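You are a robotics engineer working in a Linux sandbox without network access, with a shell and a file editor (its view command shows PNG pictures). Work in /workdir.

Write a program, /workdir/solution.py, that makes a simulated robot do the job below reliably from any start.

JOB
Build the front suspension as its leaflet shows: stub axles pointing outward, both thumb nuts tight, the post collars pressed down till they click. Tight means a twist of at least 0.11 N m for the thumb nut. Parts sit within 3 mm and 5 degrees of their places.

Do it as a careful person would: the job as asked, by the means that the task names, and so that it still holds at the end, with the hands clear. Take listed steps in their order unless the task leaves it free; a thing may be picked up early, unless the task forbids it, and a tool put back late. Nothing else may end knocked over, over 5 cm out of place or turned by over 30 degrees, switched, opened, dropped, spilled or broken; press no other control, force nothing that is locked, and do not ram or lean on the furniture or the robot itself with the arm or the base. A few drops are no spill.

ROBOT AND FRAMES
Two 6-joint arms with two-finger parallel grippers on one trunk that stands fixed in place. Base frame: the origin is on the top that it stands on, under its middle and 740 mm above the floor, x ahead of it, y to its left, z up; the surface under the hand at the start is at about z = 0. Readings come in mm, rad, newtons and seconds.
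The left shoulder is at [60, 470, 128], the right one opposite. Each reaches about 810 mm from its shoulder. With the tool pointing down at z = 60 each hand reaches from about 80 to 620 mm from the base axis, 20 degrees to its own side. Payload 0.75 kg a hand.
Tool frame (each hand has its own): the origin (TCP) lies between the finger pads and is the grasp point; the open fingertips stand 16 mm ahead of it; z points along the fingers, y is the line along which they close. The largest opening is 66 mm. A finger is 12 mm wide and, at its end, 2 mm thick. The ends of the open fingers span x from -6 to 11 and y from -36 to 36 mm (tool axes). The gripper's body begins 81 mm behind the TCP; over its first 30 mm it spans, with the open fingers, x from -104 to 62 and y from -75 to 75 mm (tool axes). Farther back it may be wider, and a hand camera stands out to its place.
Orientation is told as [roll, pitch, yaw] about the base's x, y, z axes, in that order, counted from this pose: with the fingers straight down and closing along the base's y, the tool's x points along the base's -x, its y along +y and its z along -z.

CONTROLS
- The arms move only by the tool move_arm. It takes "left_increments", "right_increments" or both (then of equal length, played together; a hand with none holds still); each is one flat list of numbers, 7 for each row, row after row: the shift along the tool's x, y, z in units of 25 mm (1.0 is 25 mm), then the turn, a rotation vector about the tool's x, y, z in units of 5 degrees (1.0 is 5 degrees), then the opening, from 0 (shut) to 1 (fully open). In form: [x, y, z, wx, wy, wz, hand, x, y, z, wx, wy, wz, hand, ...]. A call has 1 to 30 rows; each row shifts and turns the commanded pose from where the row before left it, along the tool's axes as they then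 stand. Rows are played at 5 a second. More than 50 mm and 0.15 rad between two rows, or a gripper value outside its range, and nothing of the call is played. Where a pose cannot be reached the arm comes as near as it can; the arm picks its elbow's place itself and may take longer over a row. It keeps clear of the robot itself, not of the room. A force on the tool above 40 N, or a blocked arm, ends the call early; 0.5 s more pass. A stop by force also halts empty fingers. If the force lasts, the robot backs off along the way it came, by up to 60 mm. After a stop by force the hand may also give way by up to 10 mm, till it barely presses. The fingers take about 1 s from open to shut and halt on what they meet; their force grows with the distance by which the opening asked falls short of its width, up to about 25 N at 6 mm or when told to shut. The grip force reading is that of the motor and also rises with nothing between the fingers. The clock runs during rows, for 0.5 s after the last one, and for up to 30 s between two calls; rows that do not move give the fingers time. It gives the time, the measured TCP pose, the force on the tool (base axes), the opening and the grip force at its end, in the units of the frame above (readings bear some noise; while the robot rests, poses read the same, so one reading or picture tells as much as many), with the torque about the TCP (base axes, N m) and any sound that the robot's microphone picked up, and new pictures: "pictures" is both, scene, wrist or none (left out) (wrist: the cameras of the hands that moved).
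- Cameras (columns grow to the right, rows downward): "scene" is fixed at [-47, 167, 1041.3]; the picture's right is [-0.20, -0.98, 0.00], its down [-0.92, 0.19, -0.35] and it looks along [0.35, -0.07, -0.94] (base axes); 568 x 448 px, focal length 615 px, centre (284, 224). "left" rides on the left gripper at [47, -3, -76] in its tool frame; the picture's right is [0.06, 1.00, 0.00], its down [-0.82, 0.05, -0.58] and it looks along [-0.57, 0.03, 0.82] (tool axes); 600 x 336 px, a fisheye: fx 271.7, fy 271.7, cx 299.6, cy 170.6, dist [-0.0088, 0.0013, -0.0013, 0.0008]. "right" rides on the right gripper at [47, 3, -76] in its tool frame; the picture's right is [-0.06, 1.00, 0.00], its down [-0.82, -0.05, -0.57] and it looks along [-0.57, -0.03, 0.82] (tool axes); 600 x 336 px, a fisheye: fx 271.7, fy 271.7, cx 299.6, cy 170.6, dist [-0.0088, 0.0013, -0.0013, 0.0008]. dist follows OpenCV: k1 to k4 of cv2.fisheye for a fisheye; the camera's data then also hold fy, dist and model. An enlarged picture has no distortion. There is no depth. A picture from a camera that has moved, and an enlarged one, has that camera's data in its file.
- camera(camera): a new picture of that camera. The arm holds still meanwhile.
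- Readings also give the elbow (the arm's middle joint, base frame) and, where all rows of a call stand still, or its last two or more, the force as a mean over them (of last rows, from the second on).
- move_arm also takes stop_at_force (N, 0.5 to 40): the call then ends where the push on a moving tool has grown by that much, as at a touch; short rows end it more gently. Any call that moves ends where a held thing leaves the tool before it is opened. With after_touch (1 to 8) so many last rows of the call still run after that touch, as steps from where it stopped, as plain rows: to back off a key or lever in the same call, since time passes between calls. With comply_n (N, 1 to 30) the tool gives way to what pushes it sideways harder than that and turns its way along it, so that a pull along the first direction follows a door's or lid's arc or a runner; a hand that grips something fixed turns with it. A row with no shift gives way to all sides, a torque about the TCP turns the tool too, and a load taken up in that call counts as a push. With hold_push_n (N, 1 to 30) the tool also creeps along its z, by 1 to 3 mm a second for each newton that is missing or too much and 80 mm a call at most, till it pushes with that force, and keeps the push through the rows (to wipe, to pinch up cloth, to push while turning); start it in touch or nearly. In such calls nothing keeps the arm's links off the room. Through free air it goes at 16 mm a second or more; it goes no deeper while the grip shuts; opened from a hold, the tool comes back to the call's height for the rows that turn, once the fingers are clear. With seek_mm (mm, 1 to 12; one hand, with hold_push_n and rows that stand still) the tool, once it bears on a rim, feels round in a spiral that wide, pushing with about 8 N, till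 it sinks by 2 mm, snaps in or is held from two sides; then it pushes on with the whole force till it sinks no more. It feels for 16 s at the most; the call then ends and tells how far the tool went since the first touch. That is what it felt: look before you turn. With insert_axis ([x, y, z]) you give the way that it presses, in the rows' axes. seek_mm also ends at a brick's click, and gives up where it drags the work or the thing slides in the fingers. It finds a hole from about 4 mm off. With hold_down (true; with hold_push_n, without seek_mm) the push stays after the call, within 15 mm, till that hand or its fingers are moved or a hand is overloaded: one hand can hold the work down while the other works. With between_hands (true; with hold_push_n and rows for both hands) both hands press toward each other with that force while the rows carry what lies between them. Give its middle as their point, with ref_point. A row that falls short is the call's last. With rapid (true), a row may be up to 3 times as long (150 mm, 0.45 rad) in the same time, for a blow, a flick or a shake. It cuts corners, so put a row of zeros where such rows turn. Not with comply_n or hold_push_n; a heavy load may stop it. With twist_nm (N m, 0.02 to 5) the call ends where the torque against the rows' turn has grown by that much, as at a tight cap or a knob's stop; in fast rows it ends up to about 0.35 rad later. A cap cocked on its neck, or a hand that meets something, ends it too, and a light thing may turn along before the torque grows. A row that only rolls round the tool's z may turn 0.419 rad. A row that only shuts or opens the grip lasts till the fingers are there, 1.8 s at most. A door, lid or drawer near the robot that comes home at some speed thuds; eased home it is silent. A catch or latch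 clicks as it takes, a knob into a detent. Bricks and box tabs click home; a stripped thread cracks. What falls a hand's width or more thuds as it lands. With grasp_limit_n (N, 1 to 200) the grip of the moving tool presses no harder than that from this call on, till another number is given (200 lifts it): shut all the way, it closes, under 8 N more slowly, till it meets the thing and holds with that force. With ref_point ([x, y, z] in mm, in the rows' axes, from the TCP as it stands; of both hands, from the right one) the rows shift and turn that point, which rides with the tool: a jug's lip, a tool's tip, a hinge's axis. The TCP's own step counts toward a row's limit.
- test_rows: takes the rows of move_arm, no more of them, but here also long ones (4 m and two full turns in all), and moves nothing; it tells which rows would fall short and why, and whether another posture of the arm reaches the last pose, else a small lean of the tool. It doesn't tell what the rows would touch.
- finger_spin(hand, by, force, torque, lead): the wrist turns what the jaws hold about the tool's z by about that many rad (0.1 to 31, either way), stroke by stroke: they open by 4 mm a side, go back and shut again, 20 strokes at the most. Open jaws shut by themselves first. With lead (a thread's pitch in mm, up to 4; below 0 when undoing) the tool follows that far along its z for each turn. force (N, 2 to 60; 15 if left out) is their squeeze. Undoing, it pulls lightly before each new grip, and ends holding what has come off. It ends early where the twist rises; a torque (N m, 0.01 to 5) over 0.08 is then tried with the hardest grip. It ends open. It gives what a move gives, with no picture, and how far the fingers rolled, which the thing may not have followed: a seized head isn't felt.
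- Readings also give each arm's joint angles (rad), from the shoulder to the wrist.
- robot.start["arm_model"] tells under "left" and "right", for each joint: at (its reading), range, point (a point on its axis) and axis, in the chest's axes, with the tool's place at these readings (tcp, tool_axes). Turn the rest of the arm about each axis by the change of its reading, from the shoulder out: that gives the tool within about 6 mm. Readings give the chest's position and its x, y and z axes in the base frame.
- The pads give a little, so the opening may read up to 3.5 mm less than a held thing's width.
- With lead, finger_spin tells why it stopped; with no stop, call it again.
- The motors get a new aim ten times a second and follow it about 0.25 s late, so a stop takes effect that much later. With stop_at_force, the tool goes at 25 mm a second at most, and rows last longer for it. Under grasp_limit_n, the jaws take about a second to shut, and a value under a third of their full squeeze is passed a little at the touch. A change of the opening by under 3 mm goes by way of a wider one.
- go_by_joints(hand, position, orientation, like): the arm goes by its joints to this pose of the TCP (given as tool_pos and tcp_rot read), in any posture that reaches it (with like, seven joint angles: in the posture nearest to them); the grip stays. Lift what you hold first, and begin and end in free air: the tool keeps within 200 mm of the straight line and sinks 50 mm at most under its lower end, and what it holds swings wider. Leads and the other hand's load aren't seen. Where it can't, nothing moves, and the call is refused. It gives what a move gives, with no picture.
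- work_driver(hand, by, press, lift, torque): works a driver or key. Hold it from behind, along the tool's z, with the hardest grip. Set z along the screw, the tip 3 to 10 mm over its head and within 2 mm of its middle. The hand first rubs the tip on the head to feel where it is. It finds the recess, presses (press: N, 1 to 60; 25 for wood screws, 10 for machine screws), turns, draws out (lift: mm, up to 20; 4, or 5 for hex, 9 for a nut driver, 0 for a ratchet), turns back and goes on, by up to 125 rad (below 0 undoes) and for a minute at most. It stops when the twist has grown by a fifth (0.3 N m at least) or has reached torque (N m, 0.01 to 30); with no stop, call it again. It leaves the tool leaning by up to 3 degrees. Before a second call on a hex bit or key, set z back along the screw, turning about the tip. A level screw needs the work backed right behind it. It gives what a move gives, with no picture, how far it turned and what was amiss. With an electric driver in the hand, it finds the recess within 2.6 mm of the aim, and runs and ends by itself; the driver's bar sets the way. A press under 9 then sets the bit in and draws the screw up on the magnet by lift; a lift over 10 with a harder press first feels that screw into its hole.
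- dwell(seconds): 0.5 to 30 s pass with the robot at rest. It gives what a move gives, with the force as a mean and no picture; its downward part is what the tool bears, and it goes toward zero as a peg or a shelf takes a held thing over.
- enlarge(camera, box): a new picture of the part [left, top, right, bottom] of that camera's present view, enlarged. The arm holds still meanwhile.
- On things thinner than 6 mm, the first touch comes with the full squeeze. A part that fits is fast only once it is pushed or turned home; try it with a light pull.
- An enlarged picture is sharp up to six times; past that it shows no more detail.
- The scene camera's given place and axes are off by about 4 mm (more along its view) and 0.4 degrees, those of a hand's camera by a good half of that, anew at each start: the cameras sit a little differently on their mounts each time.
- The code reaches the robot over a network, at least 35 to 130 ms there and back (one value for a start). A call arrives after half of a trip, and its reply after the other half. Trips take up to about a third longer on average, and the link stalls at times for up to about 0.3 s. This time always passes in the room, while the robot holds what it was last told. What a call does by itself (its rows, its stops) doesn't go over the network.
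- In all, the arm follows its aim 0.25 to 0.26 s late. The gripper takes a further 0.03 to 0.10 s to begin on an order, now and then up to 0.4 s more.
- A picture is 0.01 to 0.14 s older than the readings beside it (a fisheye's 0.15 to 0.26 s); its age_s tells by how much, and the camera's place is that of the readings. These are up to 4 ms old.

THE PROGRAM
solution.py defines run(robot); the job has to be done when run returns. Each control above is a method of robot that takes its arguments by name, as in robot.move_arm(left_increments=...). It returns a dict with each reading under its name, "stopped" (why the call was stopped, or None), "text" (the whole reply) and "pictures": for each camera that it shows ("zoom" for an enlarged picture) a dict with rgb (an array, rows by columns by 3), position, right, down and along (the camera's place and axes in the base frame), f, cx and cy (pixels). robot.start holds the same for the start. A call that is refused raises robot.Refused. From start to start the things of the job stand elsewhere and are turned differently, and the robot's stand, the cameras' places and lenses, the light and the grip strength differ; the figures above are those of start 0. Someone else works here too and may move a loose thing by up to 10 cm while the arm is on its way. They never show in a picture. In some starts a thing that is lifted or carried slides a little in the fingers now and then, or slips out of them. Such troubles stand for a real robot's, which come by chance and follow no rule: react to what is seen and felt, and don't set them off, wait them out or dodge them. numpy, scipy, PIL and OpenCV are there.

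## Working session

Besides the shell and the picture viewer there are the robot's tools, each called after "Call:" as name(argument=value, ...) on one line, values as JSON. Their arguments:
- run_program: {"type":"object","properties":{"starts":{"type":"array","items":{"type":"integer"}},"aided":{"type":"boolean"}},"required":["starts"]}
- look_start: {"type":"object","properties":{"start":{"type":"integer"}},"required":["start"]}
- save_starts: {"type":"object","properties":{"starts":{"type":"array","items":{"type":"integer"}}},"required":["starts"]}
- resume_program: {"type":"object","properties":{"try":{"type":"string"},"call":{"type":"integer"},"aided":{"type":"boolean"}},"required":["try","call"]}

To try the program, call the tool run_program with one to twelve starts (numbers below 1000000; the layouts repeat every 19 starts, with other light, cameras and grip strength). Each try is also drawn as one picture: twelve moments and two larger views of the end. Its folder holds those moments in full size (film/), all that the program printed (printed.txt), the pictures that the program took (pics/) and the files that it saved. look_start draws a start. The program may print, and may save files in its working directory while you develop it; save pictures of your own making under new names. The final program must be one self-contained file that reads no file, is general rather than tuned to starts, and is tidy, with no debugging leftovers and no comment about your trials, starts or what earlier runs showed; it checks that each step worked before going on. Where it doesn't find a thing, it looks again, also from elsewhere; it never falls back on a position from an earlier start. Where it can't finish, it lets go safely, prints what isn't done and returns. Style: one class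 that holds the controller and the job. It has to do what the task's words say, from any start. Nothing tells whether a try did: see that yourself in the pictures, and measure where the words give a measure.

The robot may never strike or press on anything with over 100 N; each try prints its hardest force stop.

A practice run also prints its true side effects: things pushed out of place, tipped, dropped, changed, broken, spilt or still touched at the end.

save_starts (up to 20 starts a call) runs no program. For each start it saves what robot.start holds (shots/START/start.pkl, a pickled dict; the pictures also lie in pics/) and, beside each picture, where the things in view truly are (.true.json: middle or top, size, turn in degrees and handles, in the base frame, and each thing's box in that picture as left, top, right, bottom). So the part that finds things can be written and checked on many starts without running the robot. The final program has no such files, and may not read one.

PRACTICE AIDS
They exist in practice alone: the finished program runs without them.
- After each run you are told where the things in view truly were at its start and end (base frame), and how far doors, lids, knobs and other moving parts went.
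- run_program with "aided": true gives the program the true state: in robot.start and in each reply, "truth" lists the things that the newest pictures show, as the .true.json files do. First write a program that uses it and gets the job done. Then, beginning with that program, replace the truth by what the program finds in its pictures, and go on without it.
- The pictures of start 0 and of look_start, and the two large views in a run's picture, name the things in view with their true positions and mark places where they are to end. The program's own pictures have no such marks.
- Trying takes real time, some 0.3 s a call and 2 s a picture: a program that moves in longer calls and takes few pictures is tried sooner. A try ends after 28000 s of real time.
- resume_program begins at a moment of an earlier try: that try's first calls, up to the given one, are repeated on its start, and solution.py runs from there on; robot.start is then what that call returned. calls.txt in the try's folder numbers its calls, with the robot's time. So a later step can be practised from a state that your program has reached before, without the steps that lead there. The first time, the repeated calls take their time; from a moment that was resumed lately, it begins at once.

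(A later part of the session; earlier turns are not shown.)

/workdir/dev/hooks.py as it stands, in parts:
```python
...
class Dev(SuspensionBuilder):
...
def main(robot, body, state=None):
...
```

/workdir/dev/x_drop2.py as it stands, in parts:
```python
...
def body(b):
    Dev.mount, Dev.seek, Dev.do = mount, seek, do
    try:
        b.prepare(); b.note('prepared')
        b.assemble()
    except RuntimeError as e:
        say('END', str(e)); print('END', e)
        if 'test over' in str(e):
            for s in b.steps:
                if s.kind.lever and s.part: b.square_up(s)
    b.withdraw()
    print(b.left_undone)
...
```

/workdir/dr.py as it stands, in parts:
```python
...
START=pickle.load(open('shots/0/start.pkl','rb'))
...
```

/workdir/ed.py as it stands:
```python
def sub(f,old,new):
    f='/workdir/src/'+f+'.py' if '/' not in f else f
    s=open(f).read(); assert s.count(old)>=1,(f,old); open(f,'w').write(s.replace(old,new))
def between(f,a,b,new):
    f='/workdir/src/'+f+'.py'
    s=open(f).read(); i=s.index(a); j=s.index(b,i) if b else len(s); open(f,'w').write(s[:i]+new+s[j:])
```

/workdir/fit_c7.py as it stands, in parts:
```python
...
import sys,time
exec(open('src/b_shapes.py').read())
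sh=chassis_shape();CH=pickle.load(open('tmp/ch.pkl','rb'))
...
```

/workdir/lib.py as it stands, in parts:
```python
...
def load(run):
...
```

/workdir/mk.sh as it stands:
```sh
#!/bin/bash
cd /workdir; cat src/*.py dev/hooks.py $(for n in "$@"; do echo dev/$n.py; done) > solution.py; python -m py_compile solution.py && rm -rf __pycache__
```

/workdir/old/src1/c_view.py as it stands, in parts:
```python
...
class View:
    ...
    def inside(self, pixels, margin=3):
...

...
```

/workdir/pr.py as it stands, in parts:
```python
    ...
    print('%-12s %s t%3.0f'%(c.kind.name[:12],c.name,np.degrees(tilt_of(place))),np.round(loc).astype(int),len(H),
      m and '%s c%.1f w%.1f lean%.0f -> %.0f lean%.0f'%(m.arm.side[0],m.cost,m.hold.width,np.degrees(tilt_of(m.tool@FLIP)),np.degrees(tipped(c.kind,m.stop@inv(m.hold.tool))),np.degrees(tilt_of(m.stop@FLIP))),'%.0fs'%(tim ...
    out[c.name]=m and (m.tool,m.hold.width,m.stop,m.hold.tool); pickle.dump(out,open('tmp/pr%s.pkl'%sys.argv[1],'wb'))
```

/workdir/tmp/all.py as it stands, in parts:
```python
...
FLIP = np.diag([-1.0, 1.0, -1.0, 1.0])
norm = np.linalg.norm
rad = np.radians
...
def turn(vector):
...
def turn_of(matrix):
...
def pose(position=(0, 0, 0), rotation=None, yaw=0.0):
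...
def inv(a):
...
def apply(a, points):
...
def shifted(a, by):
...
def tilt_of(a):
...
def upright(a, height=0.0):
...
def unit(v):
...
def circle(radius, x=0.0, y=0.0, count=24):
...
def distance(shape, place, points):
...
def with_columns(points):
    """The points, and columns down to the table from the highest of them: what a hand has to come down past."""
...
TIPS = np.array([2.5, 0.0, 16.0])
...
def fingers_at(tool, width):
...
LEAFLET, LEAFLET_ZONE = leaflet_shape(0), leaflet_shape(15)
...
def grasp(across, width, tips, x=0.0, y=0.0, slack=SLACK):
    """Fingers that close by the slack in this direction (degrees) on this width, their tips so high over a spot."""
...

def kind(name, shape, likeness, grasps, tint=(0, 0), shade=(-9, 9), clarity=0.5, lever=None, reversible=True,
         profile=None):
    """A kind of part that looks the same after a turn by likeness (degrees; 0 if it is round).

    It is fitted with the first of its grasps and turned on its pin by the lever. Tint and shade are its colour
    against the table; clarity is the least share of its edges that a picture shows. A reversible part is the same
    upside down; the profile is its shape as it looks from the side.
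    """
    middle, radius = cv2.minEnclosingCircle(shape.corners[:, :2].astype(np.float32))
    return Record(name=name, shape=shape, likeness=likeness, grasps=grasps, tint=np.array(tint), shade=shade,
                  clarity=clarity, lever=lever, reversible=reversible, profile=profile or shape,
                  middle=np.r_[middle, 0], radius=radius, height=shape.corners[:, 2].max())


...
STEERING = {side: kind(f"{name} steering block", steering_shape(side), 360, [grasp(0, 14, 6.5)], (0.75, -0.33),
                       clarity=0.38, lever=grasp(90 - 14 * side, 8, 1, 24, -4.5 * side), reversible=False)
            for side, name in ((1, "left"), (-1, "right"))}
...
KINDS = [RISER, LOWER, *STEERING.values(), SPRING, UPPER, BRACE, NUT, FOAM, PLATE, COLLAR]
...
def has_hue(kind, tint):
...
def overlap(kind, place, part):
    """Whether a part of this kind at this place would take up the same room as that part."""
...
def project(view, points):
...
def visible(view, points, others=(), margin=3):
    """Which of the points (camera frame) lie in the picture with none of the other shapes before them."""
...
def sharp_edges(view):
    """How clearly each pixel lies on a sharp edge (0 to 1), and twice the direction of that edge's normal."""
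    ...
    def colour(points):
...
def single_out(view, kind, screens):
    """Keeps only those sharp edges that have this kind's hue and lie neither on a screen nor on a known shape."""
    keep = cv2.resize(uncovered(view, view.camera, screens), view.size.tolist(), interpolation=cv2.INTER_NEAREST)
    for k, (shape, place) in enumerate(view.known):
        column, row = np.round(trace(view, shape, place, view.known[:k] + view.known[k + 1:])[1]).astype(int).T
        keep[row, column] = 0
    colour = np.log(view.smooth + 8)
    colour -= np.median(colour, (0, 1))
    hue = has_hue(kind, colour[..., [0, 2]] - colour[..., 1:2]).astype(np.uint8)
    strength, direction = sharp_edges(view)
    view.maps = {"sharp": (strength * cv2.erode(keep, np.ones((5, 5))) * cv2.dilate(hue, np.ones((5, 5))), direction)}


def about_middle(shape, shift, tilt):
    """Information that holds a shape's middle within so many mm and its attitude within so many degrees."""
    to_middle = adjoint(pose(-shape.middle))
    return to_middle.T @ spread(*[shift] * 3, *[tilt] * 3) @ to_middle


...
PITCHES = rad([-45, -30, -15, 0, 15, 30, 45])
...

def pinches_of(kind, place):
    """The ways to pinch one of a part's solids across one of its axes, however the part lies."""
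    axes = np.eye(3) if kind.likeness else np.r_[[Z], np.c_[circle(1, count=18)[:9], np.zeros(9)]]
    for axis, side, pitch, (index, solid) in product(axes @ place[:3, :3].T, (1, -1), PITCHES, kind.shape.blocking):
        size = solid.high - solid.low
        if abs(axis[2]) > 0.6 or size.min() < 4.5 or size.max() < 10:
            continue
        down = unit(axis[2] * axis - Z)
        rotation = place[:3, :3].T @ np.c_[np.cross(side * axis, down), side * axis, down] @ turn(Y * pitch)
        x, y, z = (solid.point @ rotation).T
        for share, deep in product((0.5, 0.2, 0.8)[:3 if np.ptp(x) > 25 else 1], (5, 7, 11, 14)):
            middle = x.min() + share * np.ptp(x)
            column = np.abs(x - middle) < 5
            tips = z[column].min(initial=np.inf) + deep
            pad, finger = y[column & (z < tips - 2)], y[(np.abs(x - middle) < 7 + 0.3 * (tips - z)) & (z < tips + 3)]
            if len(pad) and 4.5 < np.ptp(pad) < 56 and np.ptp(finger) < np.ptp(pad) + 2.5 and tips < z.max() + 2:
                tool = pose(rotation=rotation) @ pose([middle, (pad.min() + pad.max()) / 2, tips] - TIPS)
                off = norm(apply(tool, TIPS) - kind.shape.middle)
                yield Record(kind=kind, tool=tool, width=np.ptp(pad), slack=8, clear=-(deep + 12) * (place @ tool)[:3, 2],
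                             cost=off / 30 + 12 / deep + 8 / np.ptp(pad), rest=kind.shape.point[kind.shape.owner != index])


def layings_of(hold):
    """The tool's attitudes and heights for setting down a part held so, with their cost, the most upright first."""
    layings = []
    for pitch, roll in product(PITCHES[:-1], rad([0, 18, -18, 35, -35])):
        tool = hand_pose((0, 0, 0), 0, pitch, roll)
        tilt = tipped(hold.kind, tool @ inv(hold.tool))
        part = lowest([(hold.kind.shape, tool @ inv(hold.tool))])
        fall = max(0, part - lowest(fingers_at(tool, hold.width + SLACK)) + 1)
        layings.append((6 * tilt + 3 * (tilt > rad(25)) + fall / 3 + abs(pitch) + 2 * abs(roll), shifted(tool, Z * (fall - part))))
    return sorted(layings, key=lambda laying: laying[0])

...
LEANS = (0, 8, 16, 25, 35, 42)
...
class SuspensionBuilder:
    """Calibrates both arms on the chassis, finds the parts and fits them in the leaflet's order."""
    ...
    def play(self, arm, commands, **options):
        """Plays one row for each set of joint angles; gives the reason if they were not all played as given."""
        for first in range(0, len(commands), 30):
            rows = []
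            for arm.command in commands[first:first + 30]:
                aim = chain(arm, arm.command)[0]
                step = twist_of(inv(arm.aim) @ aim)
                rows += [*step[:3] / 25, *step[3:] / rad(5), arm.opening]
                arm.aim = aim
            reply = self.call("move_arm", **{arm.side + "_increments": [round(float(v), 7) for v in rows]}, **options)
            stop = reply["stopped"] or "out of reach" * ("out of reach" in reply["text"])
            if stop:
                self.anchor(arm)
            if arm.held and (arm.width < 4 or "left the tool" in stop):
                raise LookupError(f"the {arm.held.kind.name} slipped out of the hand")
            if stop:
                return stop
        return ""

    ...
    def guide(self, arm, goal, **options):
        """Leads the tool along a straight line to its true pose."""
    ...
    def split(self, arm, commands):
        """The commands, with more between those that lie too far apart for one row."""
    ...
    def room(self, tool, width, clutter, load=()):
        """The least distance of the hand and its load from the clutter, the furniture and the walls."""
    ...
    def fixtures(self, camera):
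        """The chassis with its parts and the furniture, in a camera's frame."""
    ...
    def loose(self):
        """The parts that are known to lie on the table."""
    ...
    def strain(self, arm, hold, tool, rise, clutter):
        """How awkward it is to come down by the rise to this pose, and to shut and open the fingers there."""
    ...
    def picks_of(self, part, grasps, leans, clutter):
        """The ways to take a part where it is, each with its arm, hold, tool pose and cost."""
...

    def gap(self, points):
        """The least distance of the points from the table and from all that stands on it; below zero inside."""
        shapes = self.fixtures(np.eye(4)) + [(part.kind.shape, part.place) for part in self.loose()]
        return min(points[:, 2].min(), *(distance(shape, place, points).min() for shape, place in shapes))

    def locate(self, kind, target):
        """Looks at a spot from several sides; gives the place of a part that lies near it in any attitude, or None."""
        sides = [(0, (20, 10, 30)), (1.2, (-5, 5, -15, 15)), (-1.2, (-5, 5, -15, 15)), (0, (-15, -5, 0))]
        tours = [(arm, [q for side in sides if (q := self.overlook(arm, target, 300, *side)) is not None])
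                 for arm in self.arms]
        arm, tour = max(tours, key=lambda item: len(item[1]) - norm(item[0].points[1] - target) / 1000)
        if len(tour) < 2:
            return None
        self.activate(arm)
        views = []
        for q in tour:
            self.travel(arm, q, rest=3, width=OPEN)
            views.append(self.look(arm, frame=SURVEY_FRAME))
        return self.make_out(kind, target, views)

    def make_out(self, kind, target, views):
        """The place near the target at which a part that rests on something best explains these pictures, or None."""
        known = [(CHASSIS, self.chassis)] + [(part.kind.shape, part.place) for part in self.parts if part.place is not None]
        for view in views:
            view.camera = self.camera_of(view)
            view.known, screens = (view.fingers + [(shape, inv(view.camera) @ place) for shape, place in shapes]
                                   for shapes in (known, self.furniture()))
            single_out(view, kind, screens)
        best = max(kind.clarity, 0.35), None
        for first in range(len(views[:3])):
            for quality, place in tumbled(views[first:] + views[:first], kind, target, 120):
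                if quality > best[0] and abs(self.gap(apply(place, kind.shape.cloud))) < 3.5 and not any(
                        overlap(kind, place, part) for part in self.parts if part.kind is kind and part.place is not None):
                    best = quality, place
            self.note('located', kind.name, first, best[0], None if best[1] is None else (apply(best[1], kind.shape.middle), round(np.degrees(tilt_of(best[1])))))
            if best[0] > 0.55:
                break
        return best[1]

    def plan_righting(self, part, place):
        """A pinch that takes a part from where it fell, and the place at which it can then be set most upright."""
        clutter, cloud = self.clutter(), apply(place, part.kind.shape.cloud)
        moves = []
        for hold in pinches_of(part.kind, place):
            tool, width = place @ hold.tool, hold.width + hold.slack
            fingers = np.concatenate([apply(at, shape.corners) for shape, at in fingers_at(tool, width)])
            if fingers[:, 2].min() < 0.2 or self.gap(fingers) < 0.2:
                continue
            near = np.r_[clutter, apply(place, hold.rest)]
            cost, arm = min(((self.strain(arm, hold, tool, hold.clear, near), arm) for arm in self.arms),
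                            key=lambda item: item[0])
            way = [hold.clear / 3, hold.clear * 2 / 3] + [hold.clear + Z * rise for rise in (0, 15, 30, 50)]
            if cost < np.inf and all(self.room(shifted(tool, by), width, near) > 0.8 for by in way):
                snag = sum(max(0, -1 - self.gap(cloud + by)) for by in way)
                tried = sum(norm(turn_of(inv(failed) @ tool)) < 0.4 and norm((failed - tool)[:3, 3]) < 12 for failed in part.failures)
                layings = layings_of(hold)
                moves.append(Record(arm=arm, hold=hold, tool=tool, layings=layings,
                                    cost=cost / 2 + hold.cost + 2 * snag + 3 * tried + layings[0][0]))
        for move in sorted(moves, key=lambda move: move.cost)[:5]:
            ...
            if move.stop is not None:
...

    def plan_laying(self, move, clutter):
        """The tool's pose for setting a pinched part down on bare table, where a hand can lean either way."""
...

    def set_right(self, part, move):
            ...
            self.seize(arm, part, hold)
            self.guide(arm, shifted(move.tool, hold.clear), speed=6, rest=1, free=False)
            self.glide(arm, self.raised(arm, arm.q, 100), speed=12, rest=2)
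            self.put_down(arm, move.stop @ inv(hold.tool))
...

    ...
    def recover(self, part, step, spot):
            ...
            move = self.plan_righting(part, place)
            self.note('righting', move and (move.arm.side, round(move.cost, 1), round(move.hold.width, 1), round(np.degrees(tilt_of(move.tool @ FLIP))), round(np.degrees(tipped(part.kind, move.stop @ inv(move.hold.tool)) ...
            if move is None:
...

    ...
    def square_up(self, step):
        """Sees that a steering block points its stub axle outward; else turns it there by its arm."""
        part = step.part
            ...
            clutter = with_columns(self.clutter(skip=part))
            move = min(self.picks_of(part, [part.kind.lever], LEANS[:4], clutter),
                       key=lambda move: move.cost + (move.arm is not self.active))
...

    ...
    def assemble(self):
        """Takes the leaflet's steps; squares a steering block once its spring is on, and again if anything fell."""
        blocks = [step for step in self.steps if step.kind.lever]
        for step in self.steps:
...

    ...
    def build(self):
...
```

```bash
cd /workdir; python - <<'E'
from ed import *
between('c_view','    hue = has_hue(kind, colour','def about_middle','''    view.hue = has_hue(kind, colour[..., [0, 2]] - colour[..., 1:2]).astype(np.uint8)
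    strength, direction = sharp_edges(view)
    keep = cv2.erode(keep, np.ones((5, 5))) * cv2.dilate(view.hue, np.ones((5, 5)))
    view.maps = {"sharp": (strength * keep, direction)}


def hue_share(views, points):
    """The share of these points at which the pictures show the hue that was singled out."""
    matches = [[False]]
    for view in views:
        local = apply(inv(view.camera), points)
        column, row = project(view, local[visible(view, local, view.known)]).astype(int).T
        matches.append(view.hue[row, column])
    return np.concatenate(matches).mean()


''')
between('g_rescue','    def gap(','    def locate','''    def gaps(self, points):
        """The distances of the points from the table and from all that stands on it; below zero inside."""
        shapes = self.fixtures(np.eye(4)) + [(part.kind.shape, part.place) for part in self.loose()]
        middle, radius = points.mean(0), norm(points - points.mean(0), axis=1).max()
        return np.min([points[:, 2]] + [distance(shape, place, points) for shape, place in shapes
                                        if norm(apply(place, shape.middle) - middle) < shape.radius + radius + 5], axis=0)

''')
between('g_rescue','                if quality > best[0] and abs','                    best = quality','''                points = apply(place, kind.shape.cloud)
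                if quality > best[0] and abs(self.gaps(points).min()) < 3.5 and hue_share(views, points) > 0.4 \\
                        and not any(overlap(kind, place, part) for part in self.parts if part.place is not None):
''')
between('g_rescue','    def plan_righting','    def plan_laying','''    def ways_out(self, points):
        """Shifts that raise a part with these points, at once or after a step aside, with costs for grazing anything."""
        ways = []
        for lift, aside in product((5, 14), np.r_[[[0, 0]], *(circle(radius, count=8) for radius in (18, 36, 60))]):
            way = np.array([[0, 0, 3], [0, 0, lift], [*aside, lift], [*aside, 100]])
            shifts = np.concatenate([np.linspace(a, b, int(norm(b - a) / 4) + 2) for a, b in zip(way, way[1:])])
            gaps = self.gaps(np.concatenate([points + shift for shift in shifts])).reshape(len(shifts), -1).min(1)
            ways.append((np.maximum(0, np.minimum(shifts[:, 2] - 3, 4) - gaps).sum() / 3 + norm(aside) / 30, way[2:]))
        return sorted(ways, key=lambda way: way[0])

    def plan_righting(self, part, place):
        """A pinch that takes a part from where it fell, and the place at which it can then be set most upright."""
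        clutter, exits = self.clutter(), self.ways_out(apply(place, part.kind.shape.cloud[::2]))[:8]
        moves = []
        for hold in pinches_of(part.kind, place):
            tool, width = place @ hold.tool, hold.width + hold.slack
            fingers = np.concatenate([apply(at, shape.corners) for shape, at in fingers_at(tool, width)])
            if fingers[:, 2].min() < 0.2 or self.gaps(fingers).min() < 0.2:
                continue
            near = np.r_[clutter, apply(place, hold.rest)]
            cost, arm = min(((self.strain(arm, hold, tool, hold.clear, near), arm) for arm in self.arms),
                            key=lambda item: item[0])
            way_in = [hold.clear / 3, hold.clear * 2 / 3] + [hold.clear + Z * rise for rise in (0, 15, 30, 50)]
            if cost == np.inf or any(self.room(shifted(tool, by), width, near) < 0.8 for by in way_in):
                continue
            tried = sum(norm(turn_of(inv(failed) @ tool)) < 0.4 and norm((failed - tool)[:3, 3]) < 12
                        for failed in part.failures)
            for graze, (aside, up) in exits:
                shifts = [aside / 2, *np.linspace(aside, up, 6)]
                if all(self.room(shifted(tool, by), hold.width, clutter) > 0.8 for by in shifts):
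                    layings = layings_of(hold)
                    moves.append(Record(arm=arm, hold=hold, tool=tool, layings=layings, aside=aside,
                                        cost=cost / 2 + hold.cost + graze + 3 * tried + layings[0][0]))
                    break
        for move in sorted(moves, key=lambda move: move.cost)[:5]:
            move.stop = self.plan_laying(move, clutter)
            if move.stop is not None:
                return move
        return None

''')
sub('g_rescue','''            self.guide(arm, shifted(move.tool, hold.clear), speed=6, rest=1, free=False)
''','''            for shift in (move.aside * Z, move.aside):
                self.guide(arm, shifted(move.tool, shift), speed=6, rest=1, free=False)
''')
sub('g_rescue','move.stop[:3, 3]))','move.stop[:3, 3], move.aside))')
between('d_arm','def pinches_of','def layings_of','''def pinches_of(kind, place):
    """The ways to pinch one of a part's solids between two opposite sides, however the part lies."""
    axes = np.r_[[Z], np.c_[circle(1, count=20)[:10], np.zeros(10)]]
    for axis, side, pitch, (index, solid) in product(axes @ place[:3, :3].T, (1, -1), PITCHES, kind.shape.blocking):
        size = solid.high - solid.low
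        if abs(axis[2]) > 0.6 or size.min() < 4.5 or size.max() < 10:
            continue
        down = unit(axis[2] * axis - Z)
        rotation = place[:3, :3].T @ np.c_[np.cross(side * axis, down), side * axis, down] @ turn(Y * pitch)
        facing = solid.second @ rotation[:, 1], solid.first @ rotation[:, 1]
        if min(np.count_nonzero(way * np.array(facing) > 0.98) for way in (1, -1)) < 0.08 * len(solid.point):
            continue
        x, y, z = (solid.point @ rotation).T
        for share, deep in product((0.5, 0.2, 0.8)[:3 if np.ptp(x) > 25 else 1], (5, 7, 11, 14)):
            middle = x.min() + share * np.ptp(x)
            column = np.abs(x - middle) < 5
            tips = z[column].min(initial=np.inf) + deep
            pad, finger = y[column & (z < tips - 2)], y[(np.abs(x - middle) < 7 + 0.3 * (tips - z)) & (z < tips + 3)]
            if len(pad) and 4.5 < np.ptp(pad) < 56 and np.ptp(finger) < np.ptp(pad) + 2.5 and tips < z.max() + 2:
                tool = pose(rotation=rotation) @ pose([middle, (pad.min() + pad.max()) / 2, tips] - TIPS)
                off = norm(apply(tool, TIPS) - kind.shape.middle)
                yield Record(kind=kind, tool=tool, width=np.ptp(pad), slack=8, clear=-(deep + 12) * (place @ tool)[:3, 2],
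                             cost=off / 30 + 12 / deep + 8 / np.ptp(pad), rest=kind.shape.point[kind.shape.owner != index])


''')
E
cat > tmp/q.py <<'E'
import sys; sys.path.insert(0,'/workdir')
from dr import *
axes = np.r_[[Z], np.c_[circle(1, count=20)[:10], np.zeros(10)]]
for k in KINDS:
    for i,s in k.shape.blocking:
        size=s.high-s.low
        if size.min()<4.5 or size.max()<10: continue
        print(k.name[:10],i,[round(min(np.count_nonzero(w*np.array([s.first@a,s.second@a])>0.98) for w in (1,-1))/len(s.point),2) for a in axes])
E
python tmp/q.py
```

```text
riser bloc 0 [np.float64(0.17), np.float64(0.09), np.float64(0.03), np.float64(0.02), np.float64(0.02), np.float64(0.03), np.float64(0.18), np.float64(0.03), np.float64(0.02), np.float64(0.02), np.float64(0.03)]
lower wish 0 [np.float64(0.12), np.float64(0.15), np.float64(0.05), np.float64(0.05), np.float64(0.05), np.float64(0.05), np.float64(0.22), np.float64(0.05), np.float64(0.05), np.float64(0.05), np.float64(0.05)]
lower wish 1 [np.float64(0.13), np.float64(0.14), np.float64(0.04), np.float64(0.04), np.float64(0.04), np.float64(0.04), np.float64(0.16), np.float64(0.04), np.float64(0.04), np.float64(0.04), np.float64(0.04)]
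lower wish 2 [np.float64(0.47), np.float64(0.0), np.float64(0.44), np.float64(0.0), np.float64(0.0), np.float64(0.0), np.float64(0.0), np.float64(0.09), np.float64(0.0), np.float64(0.0), np.float64(0.0)]
lower wish 3 [np.float64(0.47), np.float64(0.0), np.float64(0.0), np.float64(0.0), np.float64(0.0), np.float64(0.09), np.float64(0.0), np.float64(0.0), np.float64(0.0), np.float64(0.0), np.float64(0.44)]
left steer 0 [np.float64(0.13), np.float64(0.18), np.float64(0.04), np.float64(0.04), np.float64(0.04), np.float64(0.04), np.float64(0.18), np.float64(0.04), np.float64(0.04), np.float64(0.04), np.float64(0.04)]
left steer 3 [np.float64(0.13), np.float64(0.13), np.float64(0.0), np.float64(0.01), np.float64(0.01), np.float64(0.0), np.float64(0.04), np.float64(0.0), np.float64(0.01), np.float64(0.01), np.float64(0.0)]
left steer 4 [np.float64(0.21), np.float64(0.0), np.float64(0.0), np.float64(0.0), np.float64(0.0), np.float64(0.18), np.float64(0.0), np.float64(0.0), np.float64(0.0), np.float64(0.0), np.float64(0.06)]
right stee 0 [np.float64(0.13), np.float64(0.18), np.float64(0.04), np.float64(0.04), np.float64(0.04), np.float64(0.04), np.float64(0.18), np.float64(0.04), np.float64(0.04), np.float64(0.04), np.float64(0.04)]
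right stee 3 [np.float64(0.13), np.float64(0.13), np.float64(0.0), np.float64(0.01), np.float64(0.01), np.float64(0.0), np.float64(0.04), np.float64(0.0), np.float64(0.01), np.float64(0.01), np.float64(0.0)]
right stee 4 [np.float64(0.21), np.float64(0.0), np.float64(0.06), np.float64(0.0), np.float64(0.0), np.float64(0.0), np.float64(0.0), np.float64(0.18), np.float64(0.0), np.float64(0.0), np.float64(0.0)]
kingpin sp 0 [np.float64(0.12), np.float64(0.1), np.float64(0.1), np.float64(0.14), np.float64(0.14), np.float64(0.1), np.float64(0.1), np.float64(0.1), np.float64(0.14), np.float64(0.14), np.float64(0.1)]
upper wish 0 [np.float64(0.17), np.float64(0.08), np.float64(0.03), np.float64(0.02), np.float64(0.02), np.float64(0.03), np.float64(0.18), np.float64(0.03), np.float64(0.02), np.float64(0.02), np.float64(0.03)]
upper wish 1 [np.float64(0.12), np.float64(0.13), np.float64(0.04), np.float64(0.04), np.float64(0.04), np.float64(0.04), np.float64(0.15), np.float64(0.04), np.float64(0.04), np.float64(0.04), np.float64(0.04)]
upper wish 2 [np.float64(0.47), np.float64(0.0), np.float64(0.44), np.float64(0.0), np.float64(0.0), np.float64(0.0), np.float64(0.0), np.float64(0.09), np.float64(0.0), np.float64(0.0), np.float64(0.0)]
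upper wish 3 [np.float64(0.47), np.float64(0.0), np.float64(0.0), np.float64(0.0), np.float64(0.0), np.float64(0.09), np.float64(0.0), np.float64(0.0), np.float64(0.0), np.float64(0.0), np.float64(0.44)]
cross brac 0 [np.float64(0.18), np.float64(0.06), np.float64(0.02), np.float64(0.02), np.float64(0.02), np.float64(0.02), np.float64(0.19), np.float64(0.02), np.float64(0.02), np.float64(0.02), np.float64(0.02)]
thumb nut 0 [np.float64(0.15), np.float64(0.09), np.float64(0.09), np.float64(0.13), np.float64(0.13), np.float64(0.09), np.float64(0.09), np.float64(0.09), np.float64(0.13), np.float64(0.13), np.float64(0.09)]
foam bumpe 0 [np.float64(0.16), np.float64(0.11), np.float64(0.02), np.float64(0.02), np.float64(0.02), np.float64(0.01), np.float64(0.04), np.float64(0.01), np.float64(0.02), np.float64(0.02), np.float64(0.02)]
bumper pla 0 [np.float64(0.2), np.float64(0.06), np.float64(0.02), np.float64(0.02), np.float64(0.02), np.float64(0.02), np.float64(0.19), np.float64(0.02), np.float64(0.02), np.float64(0.02), np.float64(0.02)]
post colla 0 [np.float64(0.1), np.float64(0.07), np.float64(0.07), np.float64(0.09), np.float64(0.09), np.float64(0.07), np.float64(0.07), np.float64(0.07), np.float64(0.09), np.float64(0.09), np.float64(0.07)]
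```

```bash
cd /workdir; python - <<'E'
from ed import *
sub('d_arm','''        facing = solid.second @ rotation[:, 1], solid.first @ rotation[:, 1]
        if min(np.count_nonzero(way * np.array(facing) > 0.98) for way in (1, -1)) < 0.08 * len(solid.point):''','''        facing = np.r_[solid.first, solid.second] @ rotation[:, 1]
        if min((facing > 0.98).mean(), (facing < -0.98).mean()) < 0.028:''')
sub('/workdir/pr.py',"np.degrees(tilt_of(m.stop@FLIP)))","np.degrees(tilt_of(m.stop@FLIP)))+' %s'%m.aside.round().astype(int)")
E
export OMP_NUM_THREADS=1; (timeout 550 python pr.py 0 > tmp/pr0.txt 2>&1 &) ; timeout 550 python pr.py 1 > tmp/pr1.txt 2>&1; sleep 15; sort tmp/pr0.txt tmp/pr1.txt
```

```text
bumper plate 81/4 t 22 [-26 -64  18] 162 None 4s
bumper plate 82/3 t  6 [-19 -82   7] 162 r c7.5 w20.0 lean45 -> 11 lean30 [-13 -13   5] 4s
bumper plate 83/1 t  2 [-159  -12    3] 156 r c2.9 w20.0 lean2 -> 0 lean0 [0 0 5] 5s
cross brace  78/4 t 22 [56  4  7] 156 l c5.1 w16.0 lean22 -> 0 lean0 [0 0 5] 5s
cross brace  79/2 t 90 [111 -73   7] 168 None 2s
cross brace  81/0 t  2 [-37   8  26] 156 None 3s
foam bumper  81/3 t  0 [-156   -9   10] 136 r c3.3 w42.3 lean0 -> 0 lean0 [18  0  5] 11s
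foam bumper  82/2 t 91 [-93  55  20] 168 l c11.5 w21.8 lean1 -> 55 lean35 [ 0  0 14] 17s
foam bumper  83/0 t 90 [-39  35  44] 168 r c13.2 w21.8 lean0 -> 55 lean35 [0 0 5] 13s
kingpin spri 76/2 t 75 [-10 -92   4] 260 l c5.9 w11.7 lean31 -> 0 lean45 [-13  13   5] 4s
kingpin spri 77/2 t 92 [-74 122   4] 258 None 1s
kingpin spri 77/3 t 88 [-43 -88   4] 266 r c7.5 w10.3 lean31 -> 17 lean45 [0 0 5] 5s
kingpin spri 78/1 t 23 [-11 -73   7] 544 r c8.5 w11.0 lean49 -> 1 lean45 [-18   0   5] 5s
kingpin spri 86/3 t 87 [-5 81  6] 266 l c6.3 w11.7 lean33 -> 12 lean45 [0 0 5] 6s
kingpin spri 87/4 t 14 [  1 101   8] 540 l c2.9 w11.7 lean2 -> 1 lean15 [0 0 5] 13s
left steerin 77/0 t117 [13 58 48] 324 l c16.5 w4.8 lean31 -> 55 lean35 [0 0 5] 9s
left steerin 84/4 t  1 [38 90  9] 292 l c3.9 w14.0 lean1 -> 1 lean0 [0 0 5] 6s
left steerin 85/4 t158 [50 93  4] 294 l c22.2 w8.6 lean19 -> 125 lean45 [0 0 5] 9s
left steerin 87/2 t158 [37 91  4] 292 l c21.7 w8.8 lean49 -> 113 lean30 [0 0 5] 6s
lower wishbo 84/2 t 91 [  2 114  23] 786 l c6.9 w14.0 lean30 -> 16 lean45 [ 0  0 14] 21s
lower wishbo 84/3 t  8 [  15 -122   27] 808 r c3.0 w46.0 lean2 -> 8 lean0 [0 0 5] 27s
lower wishbo 85/2 t  7 [-28 119  27] 808 l c2.8 w46.0 lean0 -> 7 lean0 [0 0 5] 24s
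lower wishbo 85/3 t 90 [   4 -191   16] 770 r c6.8 w14.0 lean33 -> 15 lean45 [0 0 5] 20s
lower wishbo 86/1 t 12 [-22 -24  52] 778 l c7.0 w46.0 lean19 -> 12 lean0 [0 0 5] 17s
lower wishbo 87/0 t  1 [ 25 142  23] 768 l c2.1 w46.0 lean0 -> 1 lean0 [0 0 5] 18s
lower wishbo 87/1 t  0 [ -13 -118   23] 768 l c2.0 w46.0 lean0 -> 0 lean0 [0 0 5] 22s
post collar  82/4 t  8 [-109  -10    5] 530 r c2.8 w15.0 lean8 -> 0 lean0 [0 0 5] 13s
post collar  83/2 t  3 [-73  20  28] 540 l c2.5 w15.0 lean3 -> 0 lean0 [0 0 5] 9s
post collar  83/3 t  1 [-73  20  28] 540 l c2.5 w15.0 lean0 -> 1 lean0 [0 0 5] 9s
right steeri 76/0 t 89 [ 23 -84  17] 400 l c14.8 w5.0 lean16 -> 44 lean30 [18  0  5] 6s
right steeri 77/1 t  6 [   6 -120    7] 294 r c4.4 w14.0 lean2 -> 5 lean0 [0 0 5] 5s
right steeri 86/2 t  1 [ 12 -99   8] 294 r c3.9 w14.0 lean1 -> 0 lean0 [0 0 5] 5s
riser block  84/0 t 89 [-3 94  7] 224 l c10.5 w46.0 lean15 -> 31 lean45 [0 0 5] 8s
riser block  84/1 t  0 [-20 -52   9] 200 None 3s
riser block  85/0 t 91 [  8 129   7] 224 l c5.7 w46.0 lean30 -> 14 lean45 [0 0 5] 9s
riser block  85/1 t 92 [  8 128   8] 224 l c5.6 w46.0 lean30 -> 13 lean45 [0 0 5] 10s
thumb nut    79/3 t 87 [98 48  9] 234 r c13.0 w14.7 lean31 -> 42 lean30 [0 0 5] 4s
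thumb nut    79/4 t  3 [-25 -73   5] 474 r c5.8 w16.0 lean30 -> 12 lean15 [0 0 5] 6s
thumb nut    80/3 t 90 [117  66   8] 236 l c7.2 w16.0 lean32 -> 15 lean45 [0 0 5] 4s
thumb nut    81/1 t179 [12 -6 29] 472 None 3s
thumb nut    81/2 t 56 [ 4  8 31] 284 None 3s
thumb nut    82/0 t  8 [ 20 109   6] 492 l c4.7 w16.0 lean15 -> 8 lean0 [0 0 5] 7s
thumb nut    82/1 t  3 [  57 -165   13] 468 r c3.3 w16.0 lean3 -> 0 lean0 [0 0 5] 14s
upper wishbo 76/3 t  1 [-25 102   3] 680 l c5.9 w7.5 lean1 -> 0 lean0 [ 0 36  5] 7s
upper wishbo 77/4 t  9 [-99 162  10] 708 l c4.6 w14.0 lean9 -> 0 lean0 [0 0 5] 12s
upper wishbo 78/2 t 12 [62 67  7] 698 l c5.7 w7.5 lean10 -> 6 lean0 [18  0  5] 10s
upper wishbo 78/3 t 23 [-55 -72  18] 704 r c4.6 w7.5 lean7 -> 7 lean15 [0 0 5] 15s
upper wishbo 79/0 t 82 [11 98 25] 690 l c15.2 w8.0 lean17 -> 55 lean35 [13 13  5] 13s
upper wishbo 79/1 t 10 [ -25 -125   10] 698 r c5.3 w14.0 lean10 -> 1 lean0 [0 0 5] 12s
upper wishbo 80/0 t  1 [-13 122   4] 680 l c5.4 w7.5 lean1 -> 0 lean0 [-13  13   5] 8s
upper wishbo 80/1 t 28 [  0 -94  40] 694 l c10.2 w46.0 lean21 -> 4 lean15 [0 0 5] 12s
```

```bash
cd /workdir; tail -5 runs/032_start91/log.txt | cut -c1-200;  tail -7 runs/032_start92/log.txt | cut -c1-200; cat > tmp/q.py <<'E'
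import sys; sys.path.insert(0,'/workdir')
from dr import *
import collections
for run in sorted(glob.glob('runs/029_*')):
    fs=sorted(glob.glob(run+'/st/*.pkl'),key=lambda f:int(os.path.basename(f)[:-4]))
    if len(fs)<17: continue
    d=pickle.load(open(fs[-1],'rb'))
    B=SuspensionBuilder(Record(start=START)); B.arms=[Record(**{**a,'held':None}) for a in d['arms']]; B.chassis=d['chassis']; B.leaflets=[(LEAFLET if s else LEAFLET_ZONE,p) for s,p in d['leaf']]
    for p,e in zip(B.parts,d['parts']): p.__dict__.update(e)
    o=[]
    for k in (4,5):
        part=B.parts[d['steps'][k]]; cl=with_columns(B.clutter(skip=part)); 
        m=min(B.picks_of(part,[part.kind.lever],LEANS,cl),key=lambda m:m.cost)
        m2=min(B.picks_of(part,[part.kind.lever,grasp(0,5,4.5,0,20*(1 if k==4 else -1))],LEANS,cl),key=lambda m:m.cost)
        o.append('%s %.1f lean %.0f | %s %.1f w%d lean %.0f'%(m.arm.side,m.cost,np.degrees(tilt_of(m.tool@FLIP)),m2.arm.side,m2.cost,m2.hold.width,np.degrees(tilt_of(m2.tool@FLIP))))
    print(run,B.chassis[:2,3],o)
E
python tmp/q.py
```

```text
1455 330 c747 v137 SAVED
1455 330 c747 v137 END test over
1467 331 c751 v138 chassis 0.57 751.32 [ 0.27  0.65  0.13 -0.01 -0.4  -0.06]
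1467 331 c751 v138 base 0.43 331.26 [-0.17  0.09  0.01 -0.03 -0.09  0.01]
1468 333 c753 v139 check left steering block 0.53 341.56 [-0.17 -0.46 -2.15 -1.28  0.48  1.61] [0.07 0.07] 0.53
1347 323 c661 v129 END test over
1359 324 c665 v130 chassis 0.73 718.32 [ 0.08 -0.41  0.29 -0.02 -0.    0.09]
1359 324 c665 v130 base 0.55 325.71 [-0.22 -0.18  0.02 -0.3  -0.27 -0.57]
1360 325 c667 v131 check left steering block 0.63 363.83 [-0.25  0.23 -0.33 -0.65  0.12  0.27] [0.05 0.06] 0.63
1375 326 c671 v132 chassis 0.71 694.30 [-0.12 -0.07  0.37 -0.01 -0.16 -0.07]
1375 326 c671 v132 base 0.57 333.22 [-0.04 -0.26 -0.14 -0.12 -0.09  0.88]
1377 327 c673 v133 check right steering block 0.58 361.58 [-0.87 -0.07 -1.2   0.87  0.45  1.47] [0.05 0.04] 0.58
runs/029_start60 [323.7   10.77] ['left 3.6 lean 25 | left 2.9 w5 lean 8', 'right 3.6 lean 25 | right 3.0 w5 lean 8']
runs/029_start62 [312.7   11.11] ['left 3.6 lean 25 | left 3.0 w5 lean 8', 'right 3.5 lean 25 | right 2.9 w5 lean 8']
runs/029_start63 [369.05  11.05] ['left 4.6 lean 25 | left 2.9 w5 lean 8', 'left inf lean 1 | right 2.9 w5 lean 9']
runs/029_start65 [267.61  10.04] ['left 3.6 lean 25 | left 3.0 w5 lean 8', 'right 3.5 lean 25 | right 3.0 w5 lean 8']
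runs/029_start66 [319.31  12.67] ['left 3.6 lean 25 | left 3.0 w5 lean 8', 'right 3.5 lean 25 | right 3.0 w5 lean 9']
runs/029_start67 [370.15   9.32] ['left 4.5 lean 25 | left 3.0 w5 lean 8', 'left inf lean 0 | right 2.9 w5 lean 8']
runs/029_start72 [365.46   7.25] ['left 4.8 lean 25 | left 3.2 w5 lean 8', 'left inf lean 1 | right 3.0 w5 lean 9']
runs/029_start73 [266.51  12.4 ] ['left 3.5 lean 25 | left 2.9 w5 lean 8', 'right 3.5 lean 25 | right 2.9 w5 lean 8']
runs/029_start74 [361.7   13.12] ['left 4.1 lean 25 | left 2.9 w5 lean 8', 'left inf lean 0 | right 2.9 w5 lean 8']
runs/029_start75 [271.1    7.36] ['left 3.5 lean 25 | left 3.1 w5 lean 8', 'right 3.5 lean 25 | right 2.9 w5 lean 8']
```

```bash
cd /workdir; python - <<'E'
from ed import *
sub('b_shapes','clarity=0.5, lever=None, reversible=True,','clarity=0.5, levers=(), reversible=True,')
sub('b_shapes','turned on its pin by the lever.','turned on its pin by one of the levers.')
sub('b_shapes','clarity=clarity, lever=lever,','clarity=clarity, levers=levers,')
sub('b_shapes','''clarity=0.38, lever=grasp(90 - 14 * side, 8, 1, 24, -4.5 * side), reversible=False)''','''levers=[grasp(90 - 14 * side, 8, 1, 24, -4.5 * side), grasp(0, 5, 2.5, 0, 20 * side)],
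                       clarity=0.38, reversible=False)''')
sub('h_job','[part.kind.lever], LEANS[:4]','part.kind.levers, LEANS[:4]')
sub('h_job','step.kind.lever]','step.kind.levers]')
sub('h_job','else turns it there by its arm."""','else turns it there."""')
sub('e_ctl','arm.width < 4 or','arm.width < 2.5 or')
sub('/workdir/dev/x_drop2.py','kind.lever and','kind.levers and')
E
cat > dev/x_yaw.py <<'E'
START = int(os.getcwd().split('start')[-1])
MODE = START % 4
def lower(b, arm, place):
    if arm.held.kind.levers:
        place = place @ pose(yaw=rad(12 if (START // 4 + (arm.held.kind is STEERING[1])) % 2 else -12))
    return SuspensionBuilder.lower(b, arm, place)
def sight_fitted(b, arm, part, place, drift, heights, yaws=(0,)):
    if part.kind.levers and not part.fitted:
        return place
    return SuspensionBuilder.sight_fitted(b, arm, part, place, drift, heights, yaws)
def square_up(b, step):
    b.mishap = MODE == 1
    if MODE == 0 or b.steps[-1].part: SuspensionBuilder.square_up(b, step)
def body(b):
    if MODE < 2: Dev.lower, Dev.sight_fitted, Dev.square_up = lower, sight_fitted, square_up
    b.build()
def run(robot): main(robot, body)
E
./mk.sh x_yaw; rm -rf old/src_033; cp -r src old/src_033; python -c "
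exec(open('/workdir/lib.py').read())
print([s%19 for s in range(100,112)])"
```

```text
[5, 6, 7, 8, 9, 10, 11, 12, 13, 14, 15, 16]
```

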